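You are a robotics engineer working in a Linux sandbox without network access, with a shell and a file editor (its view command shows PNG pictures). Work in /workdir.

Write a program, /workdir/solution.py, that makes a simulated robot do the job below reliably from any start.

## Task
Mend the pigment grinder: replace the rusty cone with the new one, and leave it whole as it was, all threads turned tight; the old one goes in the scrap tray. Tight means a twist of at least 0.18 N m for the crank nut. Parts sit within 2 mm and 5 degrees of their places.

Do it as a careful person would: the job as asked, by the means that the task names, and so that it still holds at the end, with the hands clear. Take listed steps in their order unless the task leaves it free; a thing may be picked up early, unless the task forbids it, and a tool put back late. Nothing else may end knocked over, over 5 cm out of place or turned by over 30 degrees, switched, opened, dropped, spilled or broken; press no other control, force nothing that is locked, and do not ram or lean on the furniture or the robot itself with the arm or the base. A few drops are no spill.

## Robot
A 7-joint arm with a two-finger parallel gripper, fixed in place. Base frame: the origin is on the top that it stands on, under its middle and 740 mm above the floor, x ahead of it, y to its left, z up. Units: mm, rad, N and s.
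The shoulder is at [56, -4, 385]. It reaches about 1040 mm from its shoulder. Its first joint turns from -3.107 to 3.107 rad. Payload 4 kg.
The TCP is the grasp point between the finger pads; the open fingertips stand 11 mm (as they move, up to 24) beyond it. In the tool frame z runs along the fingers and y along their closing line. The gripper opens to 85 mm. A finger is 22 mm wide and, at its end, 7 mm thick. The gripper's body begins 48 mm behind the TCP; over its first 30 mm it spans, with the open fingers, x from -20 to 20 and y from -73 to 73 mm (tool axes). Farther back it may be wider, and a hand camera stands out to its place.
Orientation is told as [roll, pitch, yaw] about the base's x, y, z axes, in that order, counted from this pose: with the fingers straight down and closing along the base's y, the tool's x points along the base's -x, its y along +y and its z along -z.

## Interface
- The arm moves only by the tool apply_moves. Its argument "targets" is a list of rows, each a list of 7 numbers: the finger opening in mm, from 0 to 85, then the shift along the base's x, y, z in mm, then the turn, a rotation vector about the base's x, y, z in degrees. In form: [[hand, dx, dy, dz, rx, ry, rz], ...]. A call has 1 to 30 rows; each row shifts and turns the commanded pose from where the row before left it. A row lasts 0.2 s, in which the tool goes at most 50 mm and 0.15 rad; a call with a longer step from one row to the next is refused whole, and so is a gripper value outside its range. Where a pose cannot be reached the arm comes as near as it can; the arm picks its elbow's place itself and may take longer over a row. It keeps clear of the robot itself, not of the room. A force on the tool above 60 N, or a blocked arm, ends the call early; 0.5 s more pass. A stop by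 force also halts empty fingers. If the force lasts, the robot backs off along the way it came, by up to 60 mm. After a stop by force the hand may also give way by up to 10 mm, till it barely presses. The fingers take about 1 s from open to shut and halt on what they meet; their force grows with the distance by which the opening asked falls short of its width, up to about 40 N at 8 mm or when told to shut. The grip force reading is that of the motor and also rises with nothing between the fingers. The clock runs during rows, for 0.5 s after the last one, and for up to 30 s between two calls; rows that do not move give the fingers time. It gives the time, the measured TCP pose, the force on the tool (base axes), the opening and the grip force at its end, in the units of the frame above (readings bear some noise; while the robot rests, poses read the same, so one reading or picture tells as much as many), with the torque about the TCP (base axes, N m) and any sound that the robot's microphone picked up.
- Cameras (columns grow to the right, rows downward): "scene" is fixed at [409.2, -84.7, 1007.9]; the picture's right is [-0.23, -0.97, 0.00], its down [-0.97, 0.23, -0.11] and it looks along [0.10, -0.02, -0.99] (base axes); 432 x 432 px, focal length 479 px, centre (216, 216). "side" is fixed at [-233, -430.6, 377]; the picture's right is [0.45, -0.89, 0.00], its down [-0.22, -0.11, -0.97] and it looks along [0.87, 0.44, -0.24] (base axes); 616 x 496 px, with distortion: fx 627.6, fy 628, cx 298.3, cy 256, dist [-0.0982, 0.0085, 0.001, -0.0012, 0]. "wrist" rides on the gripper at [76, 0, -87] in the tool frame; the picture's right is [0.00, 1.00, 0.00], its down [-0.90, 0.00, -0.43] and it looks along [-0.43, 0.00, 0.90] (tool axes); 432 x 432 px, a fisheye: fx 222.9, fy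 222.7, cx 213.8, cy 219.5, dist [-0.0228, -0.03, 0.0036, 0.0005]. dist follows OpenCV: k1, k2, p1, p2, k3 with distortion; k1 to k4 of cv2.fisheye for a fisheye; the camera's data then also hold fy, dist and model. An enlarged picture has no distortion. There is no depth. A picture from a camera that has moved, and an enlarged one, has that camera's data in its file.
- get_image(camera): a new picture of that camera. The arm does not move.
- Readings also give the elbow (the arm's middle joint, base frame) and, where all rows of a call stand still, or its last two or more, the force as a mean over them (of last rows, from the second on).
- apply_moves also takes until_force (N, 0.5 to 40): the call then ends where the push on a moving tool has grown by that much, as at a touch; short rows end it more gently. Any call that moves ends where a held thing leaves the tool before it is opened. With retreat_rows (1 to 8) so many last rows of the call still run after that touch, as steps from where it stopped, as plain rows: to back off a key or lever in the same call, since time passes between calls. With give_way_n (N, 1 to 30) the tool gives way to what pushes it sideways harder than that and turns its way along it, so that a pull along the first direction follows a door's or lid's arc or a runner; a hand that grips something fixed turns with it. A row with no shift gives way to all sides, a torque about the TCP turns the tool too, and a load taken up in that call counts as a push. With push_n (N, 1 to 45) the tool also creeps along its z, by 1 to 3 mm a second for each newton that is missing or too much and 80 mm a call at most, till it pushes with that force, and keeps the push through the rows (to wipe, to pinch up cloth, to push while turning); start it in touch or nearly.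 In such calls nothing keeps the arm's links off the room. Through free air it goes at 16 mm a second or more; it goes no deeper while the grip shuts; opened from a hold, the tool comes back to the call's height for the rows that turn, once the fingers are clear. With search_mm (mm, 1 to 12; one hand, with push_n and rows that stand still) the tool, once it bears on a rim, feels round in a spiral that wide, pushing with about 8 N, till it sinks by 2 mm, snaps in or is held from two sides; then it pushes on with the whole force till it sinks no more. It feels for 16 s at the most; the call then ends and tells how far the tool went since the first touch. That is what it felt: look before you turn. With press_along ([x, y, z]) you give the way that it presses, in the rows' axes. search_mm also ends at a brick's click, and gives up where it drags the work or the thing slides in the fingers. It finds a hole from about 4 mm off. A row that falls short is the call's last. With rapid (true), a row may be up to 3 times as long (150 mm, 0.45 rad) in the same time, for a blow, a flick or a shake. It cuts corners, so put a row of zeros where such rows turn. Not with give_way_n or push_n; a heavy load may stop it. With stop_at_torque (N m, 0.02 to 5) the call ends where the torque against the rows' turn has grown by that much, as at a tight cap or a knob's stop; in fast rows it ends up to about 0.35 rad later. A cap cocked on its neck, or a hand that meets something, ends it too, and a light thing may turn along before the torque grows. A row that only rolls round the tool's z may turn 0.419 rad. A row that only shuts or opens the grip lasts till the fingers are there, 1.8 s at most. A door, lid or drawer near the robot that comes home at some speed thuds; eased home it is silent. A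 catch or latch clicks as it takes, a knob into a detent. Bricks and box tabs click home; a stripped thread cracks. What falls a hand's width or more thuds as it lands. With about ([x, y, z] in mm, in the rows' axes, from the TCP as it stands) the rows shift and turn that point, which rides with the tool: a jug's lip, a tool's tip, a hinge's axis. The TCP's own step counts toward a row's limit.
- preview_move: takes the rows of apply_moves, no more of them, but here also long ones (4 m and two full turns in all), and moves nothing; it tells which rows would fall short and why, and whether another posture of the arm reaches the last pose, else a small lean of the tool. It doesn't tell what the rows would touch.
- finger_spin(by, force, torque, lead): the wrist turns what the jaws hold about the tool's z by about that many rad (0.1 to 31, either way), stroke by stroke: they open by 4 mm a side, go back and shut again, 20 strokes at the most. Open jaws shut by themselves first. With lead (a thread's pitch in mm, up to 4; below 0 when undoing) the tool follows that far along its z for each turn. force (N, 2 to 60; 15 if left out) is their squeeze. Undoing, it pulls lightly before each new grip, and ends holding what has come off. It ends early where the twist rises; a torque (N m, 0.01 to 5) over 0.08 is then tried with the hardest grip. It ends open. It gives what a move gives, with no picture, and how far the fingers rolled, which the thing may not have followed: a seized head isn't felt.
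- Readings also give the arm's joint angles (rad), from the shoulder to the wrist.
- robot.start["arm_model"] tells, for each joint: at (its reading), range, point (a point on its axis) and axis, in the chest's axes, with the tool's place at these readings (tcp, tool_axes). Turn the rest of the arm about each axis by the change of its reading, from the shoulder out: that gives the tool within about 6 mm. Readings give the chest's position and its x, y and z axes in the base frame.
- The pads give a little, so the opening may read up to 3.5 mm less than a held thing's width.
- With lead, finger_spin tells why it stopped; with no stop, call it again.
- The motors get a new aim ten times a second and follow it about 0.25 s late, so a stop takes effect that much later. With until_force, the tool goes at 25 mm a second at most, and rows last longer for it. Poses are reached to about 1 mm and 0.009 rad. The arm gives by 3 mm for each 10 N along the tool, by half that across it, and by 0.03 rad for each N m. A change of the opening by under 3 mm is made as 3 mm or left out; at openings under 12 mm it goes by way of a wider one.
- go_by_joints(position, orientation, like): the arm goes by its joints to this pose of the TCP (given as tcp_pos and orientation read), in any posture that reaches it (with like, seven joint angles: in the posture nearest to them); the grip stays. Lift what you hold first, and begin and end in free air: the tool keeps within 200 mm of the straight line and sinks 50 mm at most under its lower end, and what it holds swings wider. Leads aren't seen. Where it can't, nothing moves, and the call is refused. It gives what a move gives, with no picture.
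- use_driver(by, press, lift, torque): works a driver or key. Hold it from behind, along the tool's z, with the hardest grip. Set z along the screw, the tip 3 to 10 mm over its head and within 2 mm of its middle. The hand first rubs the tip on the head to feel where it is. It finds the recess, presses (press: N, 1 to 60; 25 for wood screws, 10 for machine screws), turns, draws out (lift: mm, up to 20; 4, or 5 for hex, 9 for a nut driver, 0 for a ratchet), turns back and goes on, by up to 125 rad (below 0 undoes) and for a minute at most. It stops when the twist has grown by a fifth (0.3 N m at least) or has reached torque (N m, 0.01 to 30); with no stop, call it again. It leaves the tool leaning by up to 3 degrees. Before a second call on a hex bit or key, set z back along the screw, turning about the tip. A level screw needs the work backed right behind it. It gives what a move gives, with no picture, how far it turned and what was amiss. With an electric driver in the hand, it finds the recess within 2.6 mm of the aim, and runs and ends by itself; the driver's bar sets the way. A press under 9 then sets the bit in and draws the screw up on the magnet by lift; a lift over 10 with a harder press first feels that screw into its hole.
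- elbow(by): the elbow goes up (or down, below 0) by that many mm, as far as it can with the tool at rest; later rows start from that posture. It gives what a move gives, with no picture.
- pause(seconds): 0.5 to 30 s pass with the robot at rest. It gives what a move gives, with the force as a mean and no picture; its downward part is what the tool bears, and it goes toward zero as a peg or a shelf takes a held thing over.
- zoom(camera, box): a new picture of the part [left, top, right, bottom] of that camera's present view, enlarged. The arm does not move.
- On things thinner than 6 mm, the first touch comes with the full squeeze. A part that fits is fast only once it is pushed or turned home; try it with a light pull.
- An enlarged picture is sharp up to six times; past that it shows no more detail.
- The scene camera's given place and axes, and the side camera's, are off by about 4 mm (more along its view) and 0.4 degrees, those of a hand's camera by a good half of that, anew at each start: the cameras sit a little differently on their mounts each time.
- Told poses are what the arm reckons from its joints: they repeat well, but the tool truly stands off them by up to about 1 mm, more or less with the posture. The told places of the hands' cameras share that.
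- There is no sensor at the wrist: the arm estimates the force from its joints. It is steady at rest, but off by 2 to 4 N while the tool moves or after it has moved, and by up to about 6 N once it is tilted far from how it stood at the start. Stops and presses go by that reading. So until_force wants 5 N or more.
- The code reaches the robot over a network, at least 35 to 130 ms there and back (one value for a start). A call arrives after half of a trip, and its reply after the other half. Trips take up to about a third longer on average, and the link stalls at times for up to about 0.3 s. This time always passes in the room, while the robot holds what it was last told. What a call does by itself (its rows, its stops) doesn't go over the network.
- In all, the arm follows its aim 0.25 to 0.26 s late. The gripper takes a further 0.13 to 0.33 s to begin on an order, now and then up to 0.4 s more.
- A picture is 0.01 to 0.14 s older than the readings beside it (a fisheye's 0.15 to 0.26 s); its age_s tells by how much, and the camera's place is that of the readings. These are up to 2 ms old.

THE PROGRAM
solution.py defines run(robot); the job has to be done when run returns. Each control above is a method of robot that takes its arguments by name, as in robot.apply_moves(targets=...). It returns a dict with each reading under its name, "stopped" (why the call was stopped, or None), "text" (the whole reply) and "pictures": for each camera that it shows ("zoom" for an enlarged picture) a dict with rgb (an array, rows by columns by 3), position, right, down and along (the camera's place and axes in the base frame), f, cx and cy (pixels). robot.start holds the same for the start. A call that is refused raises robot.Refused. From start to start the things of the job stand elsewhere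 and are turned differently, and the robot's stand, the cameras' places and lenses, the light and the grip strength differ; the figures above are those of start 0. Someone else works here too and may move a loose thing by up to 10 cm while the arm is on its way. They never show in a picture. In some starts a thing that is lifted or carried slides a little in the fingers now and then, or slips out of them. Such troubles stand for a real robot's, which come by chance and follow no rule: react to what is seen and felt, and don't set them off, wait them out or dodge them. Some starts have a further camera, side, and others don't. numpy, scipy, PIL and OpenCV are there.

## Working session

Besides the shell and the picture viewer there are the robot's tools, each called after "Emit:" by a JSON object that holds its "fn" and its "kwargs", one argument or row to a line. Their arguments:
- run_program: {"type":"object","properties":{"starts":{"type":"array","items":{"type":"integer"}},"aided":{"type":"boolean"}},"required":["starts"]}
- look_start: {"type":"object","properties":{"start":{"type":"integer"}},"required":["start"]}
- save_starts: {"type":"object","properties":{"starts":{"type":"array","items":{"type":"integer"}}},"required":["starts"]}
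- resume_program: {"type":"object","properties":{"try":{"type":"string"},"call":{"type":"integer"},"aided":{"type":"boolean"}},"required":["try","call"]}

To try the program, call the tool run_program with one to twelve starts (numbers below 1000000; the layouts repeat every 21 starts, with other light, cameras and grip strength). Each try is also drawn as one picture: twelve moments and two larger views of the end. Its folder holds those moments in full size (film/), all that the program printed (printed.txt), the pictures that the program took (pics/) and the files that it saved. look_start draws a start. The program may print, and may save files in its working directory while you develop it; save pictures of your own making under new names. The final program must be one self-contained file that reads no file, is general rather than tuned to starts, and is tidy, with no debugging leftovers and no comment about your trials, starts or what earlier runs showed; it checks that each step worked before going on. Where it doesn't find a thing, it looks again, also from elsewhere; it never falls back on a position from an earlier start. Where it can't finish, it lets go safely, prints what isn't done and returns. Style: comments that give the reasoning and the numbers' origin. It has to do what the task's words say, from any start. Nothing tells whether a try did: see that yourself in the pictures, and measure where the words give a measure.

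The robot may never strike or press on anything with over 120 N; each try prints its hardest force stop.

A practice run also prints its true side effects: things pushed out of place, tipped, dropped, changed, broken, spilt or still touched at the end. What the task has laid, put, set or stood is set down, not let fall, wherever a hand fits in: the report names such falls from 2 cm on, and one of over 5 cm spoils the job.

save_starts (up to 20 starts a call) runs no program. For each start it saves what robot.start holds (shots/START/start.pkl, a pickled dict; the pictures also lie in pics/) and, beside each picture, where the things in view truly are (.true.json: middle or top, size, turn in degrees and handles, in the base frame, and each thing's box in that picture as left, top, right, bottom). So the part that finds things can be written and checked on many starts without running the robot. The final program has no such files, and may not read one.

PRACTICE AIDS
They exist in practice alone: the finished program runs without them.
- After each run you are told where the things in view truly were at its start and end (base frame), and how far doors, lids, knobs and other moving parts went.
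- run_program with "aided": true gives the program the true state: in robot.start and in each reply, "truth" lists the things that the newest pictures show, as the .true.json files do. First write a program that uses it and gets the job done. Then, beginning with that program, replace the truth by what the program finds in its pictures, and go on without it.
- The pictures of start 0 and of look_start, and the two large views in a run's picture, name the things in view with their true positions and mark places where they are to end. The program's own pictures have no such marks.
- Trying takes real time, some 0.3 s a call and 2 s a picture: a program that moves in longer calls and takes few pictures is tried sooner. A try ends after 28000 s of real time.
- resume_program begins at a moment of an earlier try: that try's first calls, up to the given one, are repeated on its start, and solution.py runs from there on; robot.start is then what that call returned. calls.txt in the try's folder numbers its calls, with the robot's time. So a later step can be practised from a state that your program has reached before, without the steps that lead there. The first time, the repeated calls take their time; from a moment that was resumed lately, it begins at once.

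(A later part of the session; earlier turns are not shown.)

```bash
cd /workdir && cp core_v5.py solution.py && sed -n 1,470p core.py
```

```text
"""Replace the rusty cone of the pigment grinder and leave the grinder whole and tight.

The grinder is a stack on one spindle: cone, hopper, cover, crank and nut. The program unscrews
the nut, lays the parts out on free bench, sets the rusty cone into the scrap tray and builds the
stack again round the new cone. Every part is found by matching its rims, which are circles of
known size, to the edges in the hand camera's pictures, and is looked at again before each grip.

Units are mm, rad, N and N m, in the base frame unless a comment says otherwise. The sizes of
the parts are measured from calibrated pictures of them.
"""
import cv2
import numpy as np
from scipy import ndimage
from scipy.optimize import least_squares
from scipy.spatial.transform import Rotation


class Mishap(Exception):
    """A step didn't work, but may after a new look."""


class Failure(Exception):
    """The job can't be finished."""


# ---------------------------------------------------------------------------------- geometry

UP = np.array([0.0, 0.0, 1.0])
FLAT = np.array([1.0, 1.0, 0.0])
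UPRIGHT = np.eye(3)


def turn(vector):
    return Rotation.from_rotvec(vector).as_matrix()


def wrap(angle):
    return (angle + np.pi) % (2 * np.pi) - np.pi


def way(angle):
    """The level unit vector at this angle from the base's x."""
    return np.stack([np.cos(angle), np.sin(angle), np.zeros_like(angle, float)], -1)


def length(vector):
    return np.linalg.norm(vector, axis=-1)


def tilt_of(axis):
    """The rotation vector that takes the vertical to this axis."""
    normal = np.cross(UP, axis)
    return normal / max(length(normal), 1e-9) * np.arctan2(length(normal), axis[2])


def yaw_of(axes):
    """Where the x of these axes points once their z is set vertical."""
    x = turn(-tilt_of(axes[:, 2] * np.sign(axes[2, 2]))) @ axes[:, 0]
    return np.arctan2(x[1], x[0])


def tool_axes(heading, tilt=(0, 0, 0)):
    """Fingers down, the camera's side towards the heading, and all that tilted."""
    return turn(tilt) @ turn(heading * UP) @ np.diag([1.0, -1.0, -1.0])


def grid(centre, half, step):
    line = np.arange(-round(half / step), round(half / step) + 1) * step
    x, y = np.meshgrid(line, line)
    return centre + np.stack([x, y, 0 * x], -1)


# ------------------------------------------------------------------------------------- parts
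# A shape is a list of edge points in the part's own axes (origin in the middle of its foot).
# Each row holds the point, the edge's direction there, and two normals that have to face the
# camera for the edge to show. A normal of zeros asks nothing.

NEAR, FAR = 1, -1


def rim(height, radius, side=0, count=48, flank=0.0):
    """A circle that shows all round or on one side, unless a flank of this slope hides it."""
    out = way((np.arange(count) + 0.5) * 2 * np.pi / count)
    return np.hstack([out * radius + UP * height, np.cross(UP, out), out * side + UP * flank / 4,
                      out * bool(flank) + UP * flank])


def straight(start, end, count=16):
    along = np.subtract(end, start) / length(np.subtract(end, start))
    return np.hstack([np.linspace(start, end, count), np.tile(along, (count, 1)),
                      np.zeros((count, 6))])


def shifted(shape, offset):
    return shape + np.r_[offset, np.zeros(9)]


def bore(height):
    """The 8.6 mm bore with its 1 mm chamfer."""
    return np.vstack([rim(height, 5.3, count=32), rim(height - 1, 4.3, FAR, 32)])


# Colours are (log red/green, log green/blue, log brightness) less those of the bench's wood,
# which takes out the light and the camera's colour cast. Each is a lowest and a highest triple.
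WOOD = (-0.10, -0.11, -0.65), (0.11, 0.14, 0.50)
RED = (0.20, -0.45, -1.40), (0.90, -0.05, -0.30)
BLUE = (-1.20, -1.30, -1.50), (-0.15, -0.38, 0.50)
BRASS = (-0.15, 0.18, -1.60), (0.40, 0.90, 0.60)
STEEL = (-0.45, -0.55, -0.55), (0.05, -0.12, 1.00)
BLACK = (-0.45, -0.55, -1.70), (0.10, -0.10, -0.35)
RUST = (0.03, -0.30, -1.50), (0.50, 0.10, -0.05)
BROWN = (0.03, -0.25, -1.30), (0.30, 0.12, 0.20)


class Part:
    """What a part looks like, how it is held, and where it is believed to be.

    face is a circle (height, radius) on which its colour shows; pinch is the height at which
    the pads' ends bear, and width its width there; seat is its foot's height in the grinder.
    """

    def __init__(self, name, shape, colour, face, top, radius, pinch, width, seat, lever=None):
        self.name, self.colour, self.face = name, colour, rim(*face)[:, :3]
        self.top, self.radius, self.pinch, self.width, self.seat = top, radius, pinch, width, seat
        self.round = np.vstack(shape)
        self.mouth = self.round[0, 2]  # the height of the bore's upper end
        self.lever = lever
        self.shape = np.vstack(shape + [lever]) if lever is not None else self.round
        self.opening = min(width + 24, 80)
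        self.foot, self.axes = None, UPRIGHT
        self.level = seat  # its foot's height while it is on the spindle
        self.home = 0.0    # the way that it points in the grinder
        self.lost = True

    def middle(self):
        level = (self.shape[:, :3].min(0) + self.shape[:, :3].max(0)) / 2 * FLAT
        return self.foot + self.axes @ (level + UP * self.top / 2)

    def extent(self):
        """The radius round its middle that a picture of it has to cover."""
        return 54 if self.lever is not None else np.hypot(self.radius, self.top / 2) + 12


KNOB = 61  # from the crank's bore to its knob
KNOB_TOP = shifted(rim(28, 4.5), (KNOB, 0, 0))[:, :3]
SPINDLE_TOP = 129
NUT_FREE = SPINDLE_TOP - 1.6  # the chamfers let the loose nut sink this far
SPINDLE_TIP = rim(SPINDLE_TOP, 3.1)
RECESS_TOP = 52  # the ring that takes the hopper
RECESS = np.vstack([rim(RECESS_TOP, 29.5, count=64), rim(RECESS_TOP, 33.2, count=32)])
BASE = np.vstack([straight(a + 11 * UP, b + 11 * UP) for a, b in (
    (way(k) * 51.6 - way(k + np.pi / 2) * 44, way(k) * 51.6 + way(k + np.pi / 2) * 44)
    for k in np.arange(4) * np.pi / 2)])


def make_parts():
    cone = [rim(34, 9.7), rim(33, 10.7, NEAR), bore(34), rim(8, 19.6, FAR, 64, 0.55),
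            rim(1.5, 19.9, NEAR, 64)]
    hopper = [rim(44, 27), rim(44, 25), rim(43, 28), rim(43, 24, FAR), rim(1, 24, FAR),
              rim(1, 28, NEAR)]
    cover = [rim(22, 11), bore(22), rim(11, 11, NEAR), rim(9, 28, FAR, 96), rim(6.5, 28, NEAR, 96)]
    lever = np.vstack([straight((16, y, 5), (48, y, 5)) for y in (-5.5, 5.5)]
                      + [shifted(rim(21.5, 8.6, count=24), (KNOB, 0, 0))])
    nut = [rim(17, 13), rim(16, 14), bore(17), rim(6, 14.1, NEAR)]
    return (Part('rusty cone', cone, RUST, (34, 7.5), 34, 20, 29, 22, 46),
            Part('new cone', cone, STEEL, (34, 7.5), 34, 20, 29, 22, 46),
            Part('hopper', hopper, BRASS, (44, 26), 44, 28, 30, 56, 46),
            Part('cover', cover, BLACK, (10, 19), 22, 28, 17, 22, 84),
            Part('crank', [rim(14, 11), bore(14)], STEEL, (14, 8), 30, 11, 7, 22, 106, lever),
            Part('nut', nut, BRASS, (17, 9), 17, 14, 11, 28, 120))


class FallenCrank(Part):
    """The crank in another pose of rest, as a part with axes of its own.

    The edges are in the crank's axes, in which up points up and front along the hand's heading.
    It is gripped at grip, which lies so high over the bench. Turned by roll, and let go with its
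    foot lifted by lift, it falls on into the next pose.
    """

    def __init__(self, ends, arm, up, front, grip, height, width, colour, roll, lift):
        up = np.divide(up, length(up))
        left = np.cross(up, front) / length(np.cross(up, front))
        axes = np.column_stack([np.cross(left, up), left, up])

        def laid(edges):
            rows = shifted(np.vstack(edges), np.negative(grip)).reshape(-1, 4, 3) @ axes
            return shifted(rows.reshape(-1, 12), UP * height)

        super().__init__('crank', [laid(ends)], colour, (height, 3), 30, 11, height - 1, width, 0,
                         laid(arm))
        self.roll, self.lift = roll * axes[0], lift  # about the crank's arm


def fallen_cranks():
    """On a side, its weight is 30 degrees from tipping it upright; on its back, 10 from a side."""
    poses = []
    for side in (-1, 1):
        hub = np.vstack([rim(0, 11, count=24), rim(14, 11, count=24)])
        ends = [hub[hub[:, 1] * side > 0], straight((KNOB - 3, 0, 30), (KNOB + 3, 0, 30), 4)]
        for x in (-1, 1):
            ends += [straight((11 * x, 0, 6), (11 * x, 0, 13), 5),
                     straight((KNOB + 4.2 * x, 0, 8), (KNOB + 8.2 * x, 0, 21), 8)]
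        arm = [straight((14, 5.5 * side, z), (66, 5.5 * side, z)) for z in (0, 5)]
        poses.append(FallenCrank(ends, arm, (-0.08, side, 0.1), UP, (KNOB, 0, 22), 8.6, 17, BROWN,
                                 -0.8 * side, 17))
    hub = rim(0, 11, count=32)
    ends = [hub[hub[:, 0] < 9], rim(0, 5.3, count=16), straight((67, -4, 0), (67, 4, 0), 6)]
    arm = [straight((12, y, 0), (66, y, 0), 24) for y in (-5.5, 5.5)]
    return poses + [FallenCrank(ends, arm, (0.24, 0, -1), (1, 0, 0), (32, 0, 2.5), 21, 11, STEEL,
                                0.45, 2)]


# ---------------------------------------------------------------------------------- pictures

GOOD_MATCH = 0.5  # a rim that is there scores 0.6 to 0.9, wood grain and paint below 0.4


def within(colours, limits):
    return ((colours >= limits[0]) & (colours <= limits[1])).all(-1)


class View:
    """A picture without distortion and the camera that took it."""

    def __init__(self, picture, correction=np.zeros(6), wood=None, hand=None):
        self.rgb = picture['rgb'].astype(np.float32)
        self.focal = picture['f']
        self.centre = np.array([picture['cx'], picture['cy']]) - 0.5
        self.told = (np.array(picture['position'], float),
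                     np.column_stack([picture['right'], picture['down'], picture['along']]))
        self.correct(correction)
        self.wood = self.wood_colour() if wood is None else wood
        self.hand = hand  # the tool's place, axes and finger gap
        self.fields = {}

    def correct(self, correction):
        """Shift and turn the told camera by six numbers in its own axes."""
        origin, axes = self.told
        self.origin, self.axes = origin + axes @ correction[:3], axes @ turn(correction[3:])

    def local(self, points):
        return (points - self.origin) @ self.axes

    def pixels(self, points):
        local = self.local(points)
        return self.focal * local[..., :2] / np.maximum(local[..., 2:], 1e-3) + self.centre

    def scale(self, point):
        """Pixels per mm at this point."""
        return self.focal / max(self.local(point)[2], 30)

    def shows(self, pixels):
        return ((pixels >= 2) & (pixels <= np.array(self.rgb.shape[1::-1]) - 3)).all(-1)

    @staticmethod
    def sample(image, pixels):
        table = np.clip(pixels, -1e4, 1e4).reshape(-1, pixels.shape[-2], 2).astype(np.float32)
        values = cv2.remap(image, table, None, cv2.INTER_LINEAR, borderMode=cv2.BORDER_REPLICATE)
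        return values.reshape(*pixels.shape[:-1], -1)

    def tints(self):
        log = np.log(cv2.GaussianBlur(self.rgb, (0, 0), 0.8) + 6)
        return np.dstack([log[..., 0] - log[..., 1], log[..., 1] - log[..., 2], log.mean(2)])

    def wood_colour(self):
        """The bench is by far the largest light orange thing in a wide picture."""
        tints = self.tints()
        orange = tints[within(tints, ((0.1, 0.29, 4.3), (0.55, 0.65, 6)))]
        return np.median(orange, 0) if len(orange) else np.array([0.27, 0.4, 4.8])

    def colours(self, points):
        """The colour at each point, relative to the wood; NaN outside the picture."""
        pixels = self.pixels(points)
        values = self.sample(self.tints(), pixels) - self.wood
        return np.where(self.shows(pixels)[..., None], values, np.nan)

    def smoothed(self, sigma):
        # The logarithm lets edges on the black cover count like those on bright steel.
        return cv2.GaussianBlur(np.log(self.rgb + 40), (0, 0), sigma)

    def edge_field(self, sigma):
        """Edge direction as a complex number of twice the angle, of size 1 on a clear edge."""
        sigma = round(sigma, 1)
        if sigma not in self.fields:
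            image = self.smoothed(sigma)
            dx, dy = (cv2.Sobel(image, -1, *order) * sigma / 8 for order in ((1, 0), (0, 1)))
            xx, yy, xy = (dx * dx).sum(2), (dy * dy).sum(2), (dx * dy).sum(2)
            self.fields[sigma] = (xx - yy + 2j * xy) / (xx + yy + 0.03 ** 2)  # 0.03: the grain
        return self.fields[sigma]

    def behind_fingers(self, points):
        """A finger is 22 mm wide, with its link as thick, and ends 20 mm beyond the TCP."""
        position, axes, gap = self.hand
        points, eye = (points - position) @ axes, (self.origin - position) @ axes
        share = (np.linspace(-15, 20, 8)[:, None] - eye[2]) / (points[:, 2] - eye[2])
        x, y, _ = abs(eye + share[..., None] * (points - eye)).T
        return ((share.T < 1) & (x < 11) & (y > gap / 2 + 1) & (y < gap / 2 + 22)).any(1)

    def outline(self, shape, foot, axes):
        """The shape's points that face the camera, their pixels, and their normals there."""
        points = foot + shape[:, :3] @ axes.T
        sight = (self.origin - points) / length(self.origin - points)[:, None]
        facing = ~self.behind_fingers(points)
        for face in shape[:, 6:9], shape[:, 9:]:
            facing &= (((face @ axes.T) * sight).sum(1) > 0.08) | ~face.any(1)
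        pixels = self.pixels(points)
        along = self.pixels(points + 0.1 * shape[:, 3:6] @ axes.T) - pixels
        normals = along[:, ::-1] * [1, -1] / np.maximum(length(along), 1e-9)[:, None]
        return shape[facing, :3], pixels[facing], normals[facing]

    def match(self, shape, feet, axes, blur=0.2):
        """For each foot, how well the picture's edges run along the shape's (-1 to 1)."""
        feet = np.reshape(feet, (-1, 3))
        field = self.edge_field(max(1.0, blur * self.scale(feet.mean(0))))
        points, _, normals = self.outline(shape, feet.mean(0), axes)
        wanted = (normals[:, 0] - 1j * normals[:, 1]) ** 2
        scores = []
        for some in np.array_split(feet, len(feet) // 4000 + 1):
            pixels = self.pixels(some[:, None] + points @ axes.T)
            shown = self.shows(pixels)
            index = np.rint(pixels * shown[..., None]).astype(int)
            scores.append(((field[index[..., 1], index[..., 0]] * wanted).real * shown).sum(1))
        return np.concatenate(scores) / max(len(points), 1)

    def nearest_edges(self, pixels, normals, reach):
        """The edge next to each pixel along its normal, and how clear it is (0 to 1)."""
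        steps = np.arange(-np.ceil(2 * reach + 2), np.ceil(2 * reach + 2) + 0.1, 0.5)
        lines = self.sample(self.smoothed(1.0), pixels[:, None] + steps[:, None] * normals[:, None])
        slope = length(lines[:, 2:] - lines[:, :-2])
        before, here, after, steps = slope[:, :-2], slope[:, 1:-1], slope[:, 2:], steps[2:-2]
        clear = (here > before) * (here >= after) * here ** 2 / (here ** 2 + 0.05 ** 2)
        best = np.arange(len(pixels)), (clear * np.exp(-0.5 * (steps / reach) ** 2)).argmax(1)
        bend = np.minimum(before - 2 * here + after, -1e-9)
        offset = steps[best[1]] + np.clip(0.25 * (before - after) / bend, -0.5, 0.5)[best]
        return pixels + offset[:, None] * normals, clear[best]


def refine(views, shape, foot, axes, lift=0.0, tilt=0.0, yaw=0.0):
    """Fit a pose to the edges. The foot is free to shift level; lift, tilt and yaw say by about
    how much it may change in those ways."""
    slack = np.array([3, 3, lift, tilt, tilt, yaw])
    change = np.zeros(6)

    def pose(change):
        return foot + (change * slack)[:3], turn((change * slack)[3:]) @ axes

    def misses(change):
        at, held = pose(change)
        rows = [change]
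        for view, points, edges, normals, clear, unit in seen:
            miss = ((view.pixels(at + points @ held.T) - edges) * normals).sum(1) / unit
            rows.append(np.sqrt(clear / 2) * miss / np.sqrt(1 + miss ** 2))  # outliers level off
        return np.concatenate(rows)

    for reach in (0.7, 0.4, 0.3, 0.25):  # mm; neighbouring rims lie 1 mm apart
        seen = []
        for view in views:
            points, pixels, normals = view.outline(shape, *pose(change))
            shown, span = view.shows(pixels), reach * view.scale(foot)
            if shown.any():
                edges, clear = view.nearest_edges(pixels[shown], normals[shown], max(1.0, span))
                unit = max(0.5, 0.4 * span)
                seen.append((view, points[shown], edges, normals[shown], clear, unit))
        change = least_squares(misses, change, method='lm').x
    return pose(change)


def best_place(view, shape, foot, axes, half):
    """The best matching foot within half mm of this one, at its height."""
    for half, step in ((half, 0.8), (1.2, 0.3)):
        feet = grid(foot, half, step).reshape(-1, 3)
        foot = feet[view.match(shape, feet, axes, 0.8 * step).argmax()]
    return foot


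def locate(view, shape, foot, axes, half):
    """The same, fitted to the edges."""
    return refine([view], shape, best_place(view, shape, foot, axes, half), axes)[0]


def best_yaw(view, shape, foot, yaws):
    scores = [view.match(shape, foot, turn(yaw * UP), 0.8)[0] for yaw in yaws]
    return turn(yaws[np.argmax(scores)] * UP)


def best_tilt(views, part, foot, axes, tilts):
    """The best matching of these tilts. They keep the mouth, the plainest feature, in place."""
    mouth = foot + axes[:, 2] * part.mouth
    poses = [(mouth - held[:, 2] * part.mouth, held) for held in turn(tilts) @ axes]
    # The mouth's own rims hardly change with the tilt, so only the others have a vote.
    shape = part.shape[length(part.shape[:, :3] - UP * part.mouth) > 13]
    return max(poses, key=lambda pose: sum(view.match(shape, *pose, 0.8)[0] for view in views))


def peaks(scores, places, count, apart):
    """The places of the highest local maxima, which lie at least so many cells apart."""
    top = scores == ndimage.maximum_filter(scores, 2 * apart + 1)
    order = np.argsort(-scores[top])[:count]
    return list(zip(scores[top][order], places[top][order]))


def has_colour(view, part, foot, axes):
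    colours = view.colours(foot + part.face @ axes.T)
    return within(colours, part.colour).mean() > 0.4


def candidates(view, part, centre, half):
    """Poses in a wide picture at which this part may stand, upright or leaning, best first."""
    feet = grid(centre, half, 1.5)
    stances = [UPRIGHT] + [turn(0.3 * way(k * np.pi / 3)) for k in range(6)]
    found = []
    for axes in stances:
        scores = view.match(part.round, feet, axes, 1.0).reshape(feet.shape[:2])
        for score, foot in peaks(scores, feet, 5, 8):
            if score > 0.3 and has_colour(view, part, foot, axes):
                foot, held = refine([view], part.round, foot, axes, tilt=0.1)
                if part.lever is not None:
                    held = best_yaw(view, part.lever, foot, np.arange(0, 2 * np.pi, 0.03))
                    if within(view.colours(foot + KNOB_TOP @ held.T), BROWN).mean() < 0.3:
                        continue  # on its back the crank looks much the same, but for the knob
                found.append((view.match(part.shape, foot, held)[0], foot, held))
        if found and max(entry[0] for entry in found) > 0.7:
            break
    found.sort(key=lambda entry: -entry[0])
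    return [entry[1:] for entry in found if entry[0] > GOOD_MATCH - 0.05]


def fallen_crank(view, feet):
    """The crank, if it lies on a side or on its back at one of these places."""
    stances = turn(np.arange(0, 2 * np.pi, 0.08)[:, None] * UP)
    best, least = None, GOOD_MATCH
    for part in fallen_cranks():
        near = feet[within(view.colours(feet[:, None] + part.face[::6]), part.colour).any(1)]
        if len(near):
            scores = np.array([view.match(part.shape, near, axes, 1.4) for axes in stances])
            stance, foot = np.unravel_index(scores.argmax(), scores.shape)
            foot = best_place(view, part.shape, near[foot], stances[stance], 3)
            part.foot, part.axes = refine([view], part.shape, foot, stances[stance], yaw=0.05)
            score = view.match(part.shape, part.foot, part.axes, 0.3)[0]
            if score > least:
                best, least, part.lost = part, score, False
    return best


def red_bases(view, centre, half):
    """Places where a dark red plate stands on wood. The leaflet's grinders stand on white."""
    cells = grid(centre * FLAT + 15 * UP, half, 4.0)
    colours = view.colours(cells)
    distance = length(grid(np.zeros(3), 112, 4.0))

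    def share(mask, region):
        return cv2.filter2D(mask.astype(np.float32), -1, region / region.sum())

    red = share(within(colours, RED), distance < 56)
    wood = share(within(colours, WOOD), (distance > 76) & (distance < 112))
    return [cell * FLAT for score, cell in peaks(red * wood, cells, 3, 15) if score > 0.06]


def blue_tray(view, centre, half):
    """The middle of a whole blue square of the tray's size (110 mm), or None."""
    cells = grid(centre * FLAT + 22 * UP, half, 2.0)  # just under its rim
    blue = ndimage.binary_closing(within(view.colours(cells), BLUE), iterations=2)
    labels, count = ndimage.label(ndimage.binary_opening(blue, iterations=1))
    for label in 1 + np.argsort(-np.bincount(labels.ravel())[1:])[:3]:
        middle, sides, _ = cv2.minAreaRect(cells[labels == label][:, :2].astype(np.float32))
        if 95 < min(sides) and max(sides) < 140:
            return np.array([*middle, 0.0])
    return None
```

```bash
cd /workdir && sed -n 470,960p core.py
```

```text
class Bench:
    """A map of the bench top, from wide pictures taken at several places."""

    STEP = 3.0

    def __init__(self, views, grinder):
        self.cells = grid(grinder, 510, self.STEP)
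        colours = np.array([view.colours(self.cells) for view in views])
        wood = within(colours, WOOD).any(0)
        top = self.grown(self.grown(wood, -3), 21) | (length(self.cells - grinder) < 70)
        labels, _ = ndimage.label(self.grown(top, -18))
        top = ndimage.binary_fill_holes(labels == labels[self.index(grinder)])
        self.to_edge = self.distance(top) - self.distance(~top)
        # Paint lies flat, so it looks the same from two places; whatever stands up does not, even
        # if it is wooden. Paint differs by 0.04 at most, a block 24 mm high by 0.13 and more.
        self.to_thing = self.distance(self.parallax(colours[..., 2]) < 0.06)

    @staticmethod
    def parallax(maps):
        """How much the fine detail differs between the two maps of brightness that agree best."""
        blur = ndimage.gaussian_filter
        detail = [blur(image, 1) - blur(image, 5) for image in np.nan_to_num(maps)]
        unseen = np.isnan(maps)
        return np.sqrt(np.min([blur((detail[a] - detail[b]) ** 2 + (unseen[a] | unseen[b]), 2)
                               for a in range(len(maps)) for b in range(a)], 0))

    def distance(self, mask):
        return ndimage.distance_transform_edt(np.pad(mask, 1))[1:-1, 1:-1] * self.STEP

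    def grown(self, mask, by):
        return self.distance(mask) > -by if by < 0 else self.distance(~mask) <= by

    def forget(self, point, radius):
        near = length(self.cells - point * FLAT) < radius
        self.to_thing = self.distance((self.to_thing > 0) | near)

    def index(self, points):
        index = np.rint((points - self.cells[0, 0]) / self.STEP).astype(int)
        index = np.clip(index, 0, len(self.cells) - 1)
        return index[..., 1], index[..., 0]

    def inset(self, points):
        """How far inside the bench's edge and the leaflet's foot these points lie."""
        return self.to_edge[self.index(points)]

    def clearance(self, points):
        return np.minimum(self.inset(points), self.to_thing[self.index(points)])


# --------------------------------------------------------------------------------------- arm

WRIST = 310            # from the TCP back to the wrist joint
WRIST_REACH = 258, 700  # radii round the first joint within which the wrist gets over the bench
PAD_END = 18           # the pads bear this far beyond the TCP; the fingers end 5 mm further


class Arm:
    """Absolute moves on top of the robot's relative rows, and the hand camera."""

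    def __init__(self, robot):
        start = robot.start
        self.robot = robot
        self.pivot = np.add(start['chest position'], start['arm_model']['point'][0]) * FLAT
        self.opening = min(85.0, start['finger_gap'])
        self.held = None
        self.read(start)
        self.aim, self.aim_axes = self.position, self.axes
        self.lens = start['pictures']['wrist']
        camera = np.column_stack([self.lens['right'], self.lens['down'], self.lens['along']])
        self.camera = self.axes.T @ (self.lens['position'] - self.position), self.axes.T @ camera
        self.correction = np.zeros(6)
        self.wood = None

    def read(self, reply):
        self.position = np.array(reply['tcp_pos'], float)
        self.axes = (Rotation.from_euler('xyz', reply['orientation']).as_matrix()
                     @ np.diag([-1.0, 1.0, -1.0]))
        self.gap = reply['finger_gap']

    def azimuth(self, point):
        return np.arctan2(point[..., 1] - self.pivot[1], point[..., 0] - self.pivot[0])

    def radius(self, point):
        return length((point - self.pivot) * FLAT)

    def lean(self, point, tilt=np.zeros(3)):
        """This tilt of the tool, with as much lean added as the wrist needs to get there."""
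        radius = self.radius(point + turn(tilt) @ UP * WRIST)
        angle = np.arcsin(np.clip((np.clip(radius, *WRIST_REACH) - radius) / WRIST, -0.6, 0.6))
        return tilt + angle * way(self.azimuth(point) + np.pi / 2)

    def follow(self, poses, **options):
        """Go through these poses, one a row. Tells whether the tool got to the last."""
        for first in range(0, len(poses), 30):
            path = [(self.aim, self.aim_axes)] + poses[first:first + 30]
            rows = []
            for (start, start_axes), (end, end_axes) in zip(path, path[1:]):
                rotation = Rotation.from_matrix(end_axes @ start_axes.T).as_rotvec(degrees=True)
                rows.append([float(x) for x in (self.opening, *(end - start), *rotation)])
            reply = self.robot.apply_moves(targets=rows, **options)
            self.aim, self.aim_axes = path[-1]
            self.read(reply)
            short = bool(reply['stopped']) or length(self.position - self.aim) > 6
            if short or 'push_n' in options:  # the robot then counts on from where it is
                self.aim, self.aim_axes = self.position, self.axes
            if self.held and self.gap < self.held.width - 5:  # the pads give by 3.5 mm at most
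                part, self.held = self.held, None
                part.foot, part.lost = self.position * FLAT, True
                raise Mishap(f'the {part.name} slipped out of the fingers')
            if reply['stopped'] and 'blocked' in reply['stopped']:
                raise Mishap('the arm was blocked')
            if short:
                return False
        return True

    def move(self, position, axes=None, step=45, settle=False, **options):
        """Swing round the first joint to a pose. The heading is counted from the arm's own
        direction, which is the last joint's angle, so that joint never crosses its stop."""
        axes = self.aim_axes if axes is None else axes
        start, end = ([self.azimuth(p), self.radius(p), p[2], wrap(yaw_of(a) - self.azimuth(p)),
                       *tilt_of(-a[:, 2])]
                      for p, a in ((self.aim, self.aim_axes), (position, axes)))
        change = np.subtract(end, start)
        change[0] = wrap(change[0])
        travel = length([change[0] * max(start[1], end[1]), change[1], change[2]])
        rotation = abs(change[0] + change[3]) + length(change[4:])
        count = int(np.ceil(max(1, travel / step, rotation / 0.14)))
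        stations = np.linspace(start, start + change, count + 1)[1:]
        poses = [(self.pivot + way(angle) * radius + UP * height, tool_axes(angle + heading, tilt))
                 for angle, radius, height, heading, *tilt in stations]
        # The arm lags by 0.25 s and a picture by as much: two still rows keep it sharp in place.
        return self.follow(poses + poses[-1:] * (2 * settle), **options)

    def roll(self, angle, about, rise=0.0):
        """Turn about the vertical through a point, rising evenly."""
        count = int(np.ceil(abs(angle) / 0.4))  # a row may roll by 0.419
        turns = [(k / count, turn(UP * angle * k / count)) for k in range(1, count + 1)]
        poses = [(about + spin @ (self.aim - about) + UP * rise * share, spin @ self.aim_axes)
                 for share, spin in turns]
        return self.follow(poses)

    def fingers(self, opening):
        self.opening = opening
        self.follow([(self.aim, self.aim_axes)])

    def tighten(self, angle, lead, torque):
        """Screw a thing down. Tells how far it turned, and whether it came to the torque."""
        reply = self.robot.finger_spin(by=angle, force=30, torque=torque, lead=lead)
        self.read(reply)
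        self.aim, self.aim_axes, self.opening = self.position, self.axes, self.gap
        return abs(reply['fingers rolled']), 'torque asked for' in reply['text']

    def look(self, point, radius):
        """An enlarged hand picture of a ball round this point."""
        origin, axes = self.camera
        x, y, z = axes.T @ (self.axes.T @ (point - self.position) - origin)
        angle = np.arctan2(np.hypot(x, y), z)
        angle *= np.polyval([*self.lens['dist'][::-1], 1], angle ** 2)  # the fisheye's law
        middle = self.lens['f'] * angle * np.array([x, y]) / max(np.hypot(x, y), 1e-9)
        size = self.lens['rgb'].shape[0]
        half = self.lens['f'] * np.arctan(radius / length([x, y, z]))
        half = np.clip(half, size / 12, size / 2.5)  # past six times it gets no sharper
        u, v = np.clip(middle + [self.lens['cx'], self.lens['cy']], half, size - half)
        box = [int(u - half), int(v - half), int(u + half), int(v + half)]
        return View(self.robot.zoom(camera='wrist', box=box)['pictures']['zoom'],
                    self.correction, self.wood, (self.position, self.axes, self.gap))

    def hold(self, part):
        """Note where the part sits in the hand."""
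        self.held = part
        self.grasp = self.axes.T @ (part.foot - self.position), self.axes.T @ part.axes

    def carried(self):
        """The held part's foot and axes as the hand stands now."""
        return self.position + self.axes @ self.grasp[0], self.axes @ self.grasp[1]

    def carry(self, foot, axes=None, step=32, **options):
        """Move so that the held part's foot comes to this point."""
        axes = self.aim_axes if axes is None else axes
        return self.move(foot - axes @ self.grasp[0], axes, step, **options)


# --------------------------------------------------------------------------------------- job

SURVEY_HEIGHT = 340  # the TCP's; the leaflet, the tallest thing on the bench, is 265 high
TRAVEL_HEIGHT = 185  # the TCP's; the fingertips then pass 25 mm over the whole grinder
CARRY_HEIGHT = 150   # a held part's foot, 13 mm over the whole grinder
TOUCH = 7            # N; the force reading is off by up to 4 N in motion
PITCH = 1.25         # the spindle's M8 thread
STROKE = 4.0         # rad a grip, well within the last joint's range of 6.1
RISE = STROKE * PITCH / (2 * np.pi)
TIGHT = 0.3          # N m; the 0.18 asked for and a margin for the reading
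TRIES = 6


class Job:

    def __init__(self, robot):
        self.robot = robot
        self.arm = Arm(robot)
        self.parts = make_parts()
        self.rusty, self.new, self.hopper, self.cover, self.crank, self.nut = self.parts
        self.stack = [self.rusty, self.hopper, self.cover, self.crank, self.nut]  # on the spindle
        self.spindle = self.base_axes = self.tray = self.bench = None
        self.bad_spots, self.kept_free = [], []

    def steps(self):
        steps = [('find the grinder, the tray and the new cone', self.survey)]
        for part in (self.nut, self.crank, self.cover, self.hopper):
            steps.append((f'take off the {part.name}', lambda part=part: self.park(part)))
        steps.append(('put the rusty cone into the scrap tray', self.scrap))
        for part in (self.new, self.hopper, self.cover, self.crank):
            steps.append((f'fit the {part.name}', lambda part=part: self.fit(part)))
        return steps + [('screw on the nut and tighten it', self.screw_on)]

    def attempt(self, step):
        """Every step starts from what it sees and holds, so it can simply be begun again."""
        for left in reversed(range(TRIES)):
            try:
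                return step()
            except Mishap as mishap:
                if not left:
                    raise Failure(mishap)

    # ----- getting about

    def rise(self, height=TRAVEL_HEIGHT):
        arm = self.arm
        if arm.held:
            foot = arm.carried()[0]
            height = max(height, arm.position[2] - foot[2] + CARRY_HEIGHT)
            if length((foot - self.spindle) * FLAT) < 10 and foot[2] < SPINDLE_TOP + 3:
                self.draw_off(arm.held, foot[2])
        if arm.aim[2] < height - 1:
            arm.move(arm.aim * FLAT + UP * height, step=25 if arm.held else 45)

    def draw_off(self, part, level):
        """Slowly up the spindle: a part that sticks would lift the whole grinder."""
        arm = self.arm
        start = arm.aim
        if not arm.move(start + UP * (SPINDLE_TOP + 6 - level), step=5, until_force=15):
            arm.move(start, step=5, until_force=15)
            self.release()
            part.level = np.clip(level, part.seat, NUT_FREE - 0.5)
            self.stack.append(part)
            raise Mishap(f'the {part.name} sticks on the spindle')

    def travel(self, position, axes):
        """Go up, across and down, so that nothing on the bench is in the way."""
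        self.rise(max(position[2], TRAVEL_HEIGHT))
        down = self.arm.aim[2] > position[2] + 1
        self.arm.move(position * FLAT + UP * self.arm.aim[2], axes, settle=not down)
        if down:
            self.arm.move(position, settle=True)

    def look_down(self, point, radius, height=SURVEY_HEIGHT):
        """A picture from nearly straight over a point; the camera is 76 mm ahead of the TCP."""
        arm = self.arm
        heading = arm.azimuth(point)
        place = arm.pivot + way(heading) * np.clip(arm.radius(point) - 50, 260, 640)
        self.travel(place + UP * height, tool_axes(heading))
        return arm.look(point, radius)

    # ----- finding things

    def survey(self):
        arm = self.arm
        self.rise(SURVEY_HEIGHT)
        self.find_grinder(self.grinder_guesses())
        self.calibrate()
        view = self.look_down(self.spindle + 60 * UP, 100, 260)
        self.base_axes = self.sight_base(view, np.arange(0, np.pi / 2, 0.02))
        foot = self.spindle + UP * self.crank.seat
        axes = best_yaw(view, self.crank.lever, foot, np.arange(0, 2 * np.pi, 0.02))
        _, axes = refine([view], self.crank.lever, foot, axes, yaw=0.05)
        if view.match(self.crank.lever, foot, axes, 0.5)[0] < GOOD_MATCH:
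            raise Mishap("the crank's arm can't be made out")
        self.crank.axes, self.crank.home = axes, yaw_of(axes)
        along = way(arm.azimuth(self.spindle))
        views = [self.look_down(arm.pivot + along * radius, 600) for radius in (660, 480, 300)]
        self.bench = Bench(views, self.spindle)
        trays = [blue_tray(view, self.spindle, 500) for view in views]
        self.tray = next((tray for tray in trays if tray is not None), None)
        if self.tray is None:
            self.find_tray()
        self.find(self.new)
        self.bench.forget(self.new.foot, 45)  # it is kept track of as a part
        self.kept_free = [self.free_spot(self.hopper)[0]]  # the widest grip has the first choice

    def grinder_guesses(self):
        """Where to look: what the scene camera shows, then all round the arm."""
        arm = self.arm
        rows, columns = self.robot.start['pictures']['scene']['rgb'].shape[:2]
        for _ in range(2):
            picture = self.robot.zoom(camera='scene', box=[0, 0, columns, rows])['pictures']['zoom']
            for place in red_bases(View(picture), arm.pivot, 800):
                if 200 < arm.radius(place) < 760:
                    yield place
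            aside = way(np.clip(arm.azimuth(arm.aim) + 0.9, -2.5, 2.5))  # the arm may hide it
            self.travel(arm.pivot + aside * 300 + UP * SURVEY_HEIGHT, arm.aim_axes)
        for azimuth in np.arange(-1.6, 2.5, 0.8):
            yield arm.pivot + way(azimuth) * 480

    def find_grinder(self, guesses):
        for guess in guesses:
            self.arm.wood = None
            wide = self.look_down(guess, 400)
            self.arm.wood = wide.wood
            for place in red_bases(wide, guess, 330):
                self.spindle = place
                if self.sight_grinder(self.look_down(place + 70 * UP, 90), 28):
                    return
        raise Failure('the grinder is nowhere to be seen')

    def stack_shape(self):
        """The rims on the spindle's axis that show from above as the stack now stands."""
        shown = [part for part in self.stack[-1:] + [self.cover] if part in self.stack]
        shape = [shifted(part.round, UP * part.level) for part in dict.fromkeys(shown)]
        if self.nut not in self.stack:
            shape.append(SPINDLE_TIP)
        if self.hopper not in self.stack:
            shape.append(RECESS)
        return np.vstack(shape)

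    def sight_grinder(self, view, half=8):
        """Measure the spindle's place anew. Tells whether the grinder is about where it was."""
        shape = self.stack_shape()
        foot = locate(view, shape, self.spindle, UPRIGHT, half)
        if view.match(shape, foot, UPRIGHT, 0.4)[0] < GOOD_MATCH - 0.15:  # parts hide each other
            return False
        if self.nut not in self.stack:  # the parts have play on it; its own tip has none
            tip = locate(view, SPINDLE_TIP, foot, UPRIGHT, 0.8)
            if view.match(SPINDLE_TIP, tip, UPRIGHT)[0] > GOOD_MATCH:
                foot = tip
        self.spindle = foot
        for part in self.stack:
            part.foot, part.lost = foot + UP * part.level, False
        return True

    def sight_base(self, view, yaws):
        axes = best_yaw(view, BASE, self.spindle, yaws)
        return refine([view], BASE, self.spindle, axes, yaw=0.03)[1]

    def calibrate(self):
        """The camera sits some mm off its told place, and a bore forgives under 2 mm. Seen from
        several sides and heights, the nut has to stay in one place at its known height."""
        arm, shape = self.arm, self.stack_shape()
        heading, sightings = arm.azimuth(self.spindle), []
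        spread = np.array([2, 2, 4, 0.004, 0.004, 0.004, 10, 10, 0.6])  # camera, then grinder

        def misses(unknown):
            values, rows = unknown * spread, [unknown]
            for view, seen in sightings:
                view.correct(values[:6])
                miss = view.local(top + values[6:]) - seen
                depth = miss @ seen / length(seen)
                # 0.4 mm across the line of sight, from the arm; along it, from the rims' size.
                rows.append((miss - depth * seen / length(seen)) / 0.4)
                rows.append([depth / (0.7 * (length(seen) / 150) ** 2)])
            return np.concatenate(rows)

        stations = (0, 250, 0), (70, 190, 0), (0, 175, 0), (0, 175, 2), (0, 175, -2)
        for back, height, swing in stations:
            top = self.spindle + UP * (self.nut.seat + self.nut.top)
            place = self.spindle - way(heading) * back + UP * height
            arm.move(place, tool_axes(heading + swing), settle=True)
            view = arm.look(top - 20 * UP, 48)
            feet = [best_place(view, shape, self.spindle + UP * lift, UPRIGHT, 8)
                    for lift in range(-6, 7, 3)]
            foot = feet[view.match(shape, feet, UPRIGHT).argmax()]
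            foot, _ = refine([view], shape, foot, UPRIGHT, lift=4)
            if view.match(shape, foot, UPRIGHT)[0] < GOOD_MATCH - 0.1:
                raise Mishap("the nut can't be made out")
            sightings.append((view, view.local(foot + UP * top[2])))
            values = least_squares(misses, np.zeros(9), loss='soft_l1').x * spread
            arm.correction, self.spindle = values[:6], (top + values[6:]) * FLAT
        for part in self.stack:
            part.foot = self.spindle + UP * part.seat

    def search_places(self, first):
        """Middles of pictures that cover the bench within reach, from this point outwards."""
        yield first
        cells = self.bench.cells[::5, ::5].reshape(-1, 3)
        cells = cells[(self.bench.inset(cells) > 15) & (self.arm.radius(cells) < 800)]
        cells = cells[abs(cells - first).max(1) > 110]
        while len(cells):
            nearest = cells[length(cells - first).argmin()]
            place = cells[length(cells - nearest) < 150].mean(0)
            yield place
            cells = cells[(abs(cells - place).max(1) > 110) & (length(cells - nearest) > 30)]

    def find_tray(self):
        for place in self.search_places(self.spindle if self.tray is None else self.tray):
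            self.tray = blue_tray(self.look_down(place, 260), place, 250)
            if self.tray is not None:
                return
        raise Failure('the scrap tray is nowhere to be seen')

    def lose(self, part):
        part.lost = True
        if part in self.stack:
            self.stack.remove(part)

    def find_on_spindle(self, part):
        """What falls over the spindle mostly slides down it, though not always all the way."""
        arm = self.arm
        self.travel(self.spindle + UP * 220, tool_axes(arm.azimuth(self.spindle)))
        view = arm.look(self.spindle + 110 * UP, 85)
        feet = self.spindle + np.arange(part.seat, SPINDLE_TOP + 1)[:, None] * UP
        part.foot, part.axes = feet[view.match(part.round, feet, UPRIGHT, 1.0).argmax()], UPRIGHT
        if part.lever is not None:
            part.axes = best_yaw(view, part.lever, part.foot, np.arange(0, 2 * np.pi, 0.03))
        # Rust on the red base and black round the spindle have faint rims.
        seen = self.measure(part, GOOD_MATCH - 0.15)
        if not seen or length((part.foot - self.spindle) * FLAT) > 8:
            return False
        part.level = part.seat if part.foot[2] < part.seat + 3 else part.foot[2]
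        part.lost = False
        self.stack.append(part)
        return True

    def find(self, part):
        """Look for a part where it was last, then all over the bench."""
        arm = self.arm
        first = arm.aim * FLAT if part.foot is None else part.foot * FLAT
        by_grinder = part.foot is not None and length(first - self.spindle) < 100
        if by_grinder and self.find_on_spindle(part):
            return
        others = [other.foot for other in self.parts if other is not part and not other.lost]
        for height in (SURVEY_HEIGHT, SURVEY_HEIGHT + 40):
            for place in self.search_places(first):
                view = self.look_down(place, 150, height)
                for foot, axes in candidates(view, part, place + 3 * UP, 135)[:2]:
                    if self.bench.inset(foot) > -5 and all(length(at - foot) > 20 for at in others):
                        part.foot, part.axes = foot, axes
                        # A part that lies upside down would seem to be sunk into the bench.
                        if self.measure(part) and part.foot[2] > -4:
                            part.lost = False
                            return
                if part is self.crank:
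                    self.seek_fallen_crank(view, place)
        raise Failure(f'the {part.name} is nowhere to be seen standing')

    def seek_fallen_crank(self, view, place):
        """Round parts mostly land on their feet, but the crank's weight is all on one side."""
        feet = grid(place, 135, 2.5).reshape(-1, 3)
        fallen = fallen_crank(view, feet[self.bench.inset(feet) > -10])
        if fallen:
            view = self.look_down(fallen.middle(), 70, TRAVEL_HEIGHT)
            fallen = fallen_crank(view, grid(fallen.foot, 10, 1.0).reshape(-1, 3))
        if fallen:
            self.crank.foot = fallen.foot
            self.roll_over(fallen)
            raise Mishap('the crank had fallen over')

    def measure(self, part, least=GOOD_MATCH):
        """Height and tilt from two close pictures: a part may stand on the board, or its edge."""
        arm, views = self.arm, []
        axes = tool_axes(arm.azimuth(part.foot), arm.lean(part.foot))
        for side in (-35, 35):
            place = part.foot - axes[:, 2] * 130 + axes[:, 1] * side
            if length((place - self.spindle) * FLAT) < 170:
                place[2] = max(place[2], TRAVEL_HEIGHT)
            if views:
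                arm.move(place, settle=True)
            else:
                self.travel(place, axes)
            views.append(arm.look(part.middle(), part.extent() + 8))
        sight = (views[0].origin - part.foot) / (views[0].origin - part.foot)[2]
        foot = best_place(views[0], part.shape, part.foot, part.axes, 10)
        feet = foot + np.arange(-12, 12, 0.5)[:, None] * sight  # all alike in the first picture
        foot = feet[views[1].match(part.shape, feet, part.axes, 0.6).argmax()]
        yaw = 0.05 * (part.lever is not None)
        foot, axes = refine(views, part.shape, foot, part.axes, 4, 0.15, yaw)
        foot, axes = foot + (axes[:, 2] - UP) * part.mouth, turn(UP * yaw_of(axes))
        upright = refine(views, part.shape, foot, axes, 4, 0, yaw)
        leaning = best_tilt(views, part, foot, axes, grid(np.zeros(3), 0.5, 0.04).reshape(-1, 3))
        for _ in range(2):
            leaning = refine(views, part.shape, *leaning, 4, 0.15, yaw)
        scores = [np.mean([view.match(part.shape, *pose) for view in views])
                  for pose in (upright, leaning)]
        leans = scores[1] > scores[0] + 0.04  # more freedom always gains a little
        part.foot, part.axes = leaning if leans else upright
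        feet = grid(part.foot, 0.9, 0.3)  # each picture shares the arm's error of up to 1 mm
        return (all(view.match(part.shape, feet, part.axes).max() > least for view in views)
                and any(has_colour(view, part, part.foot, part.axes) for view in views))

    def sight(self, part, half=8):
        """Measure anew a part that is in view. Tells whether it is about where it was."""
```

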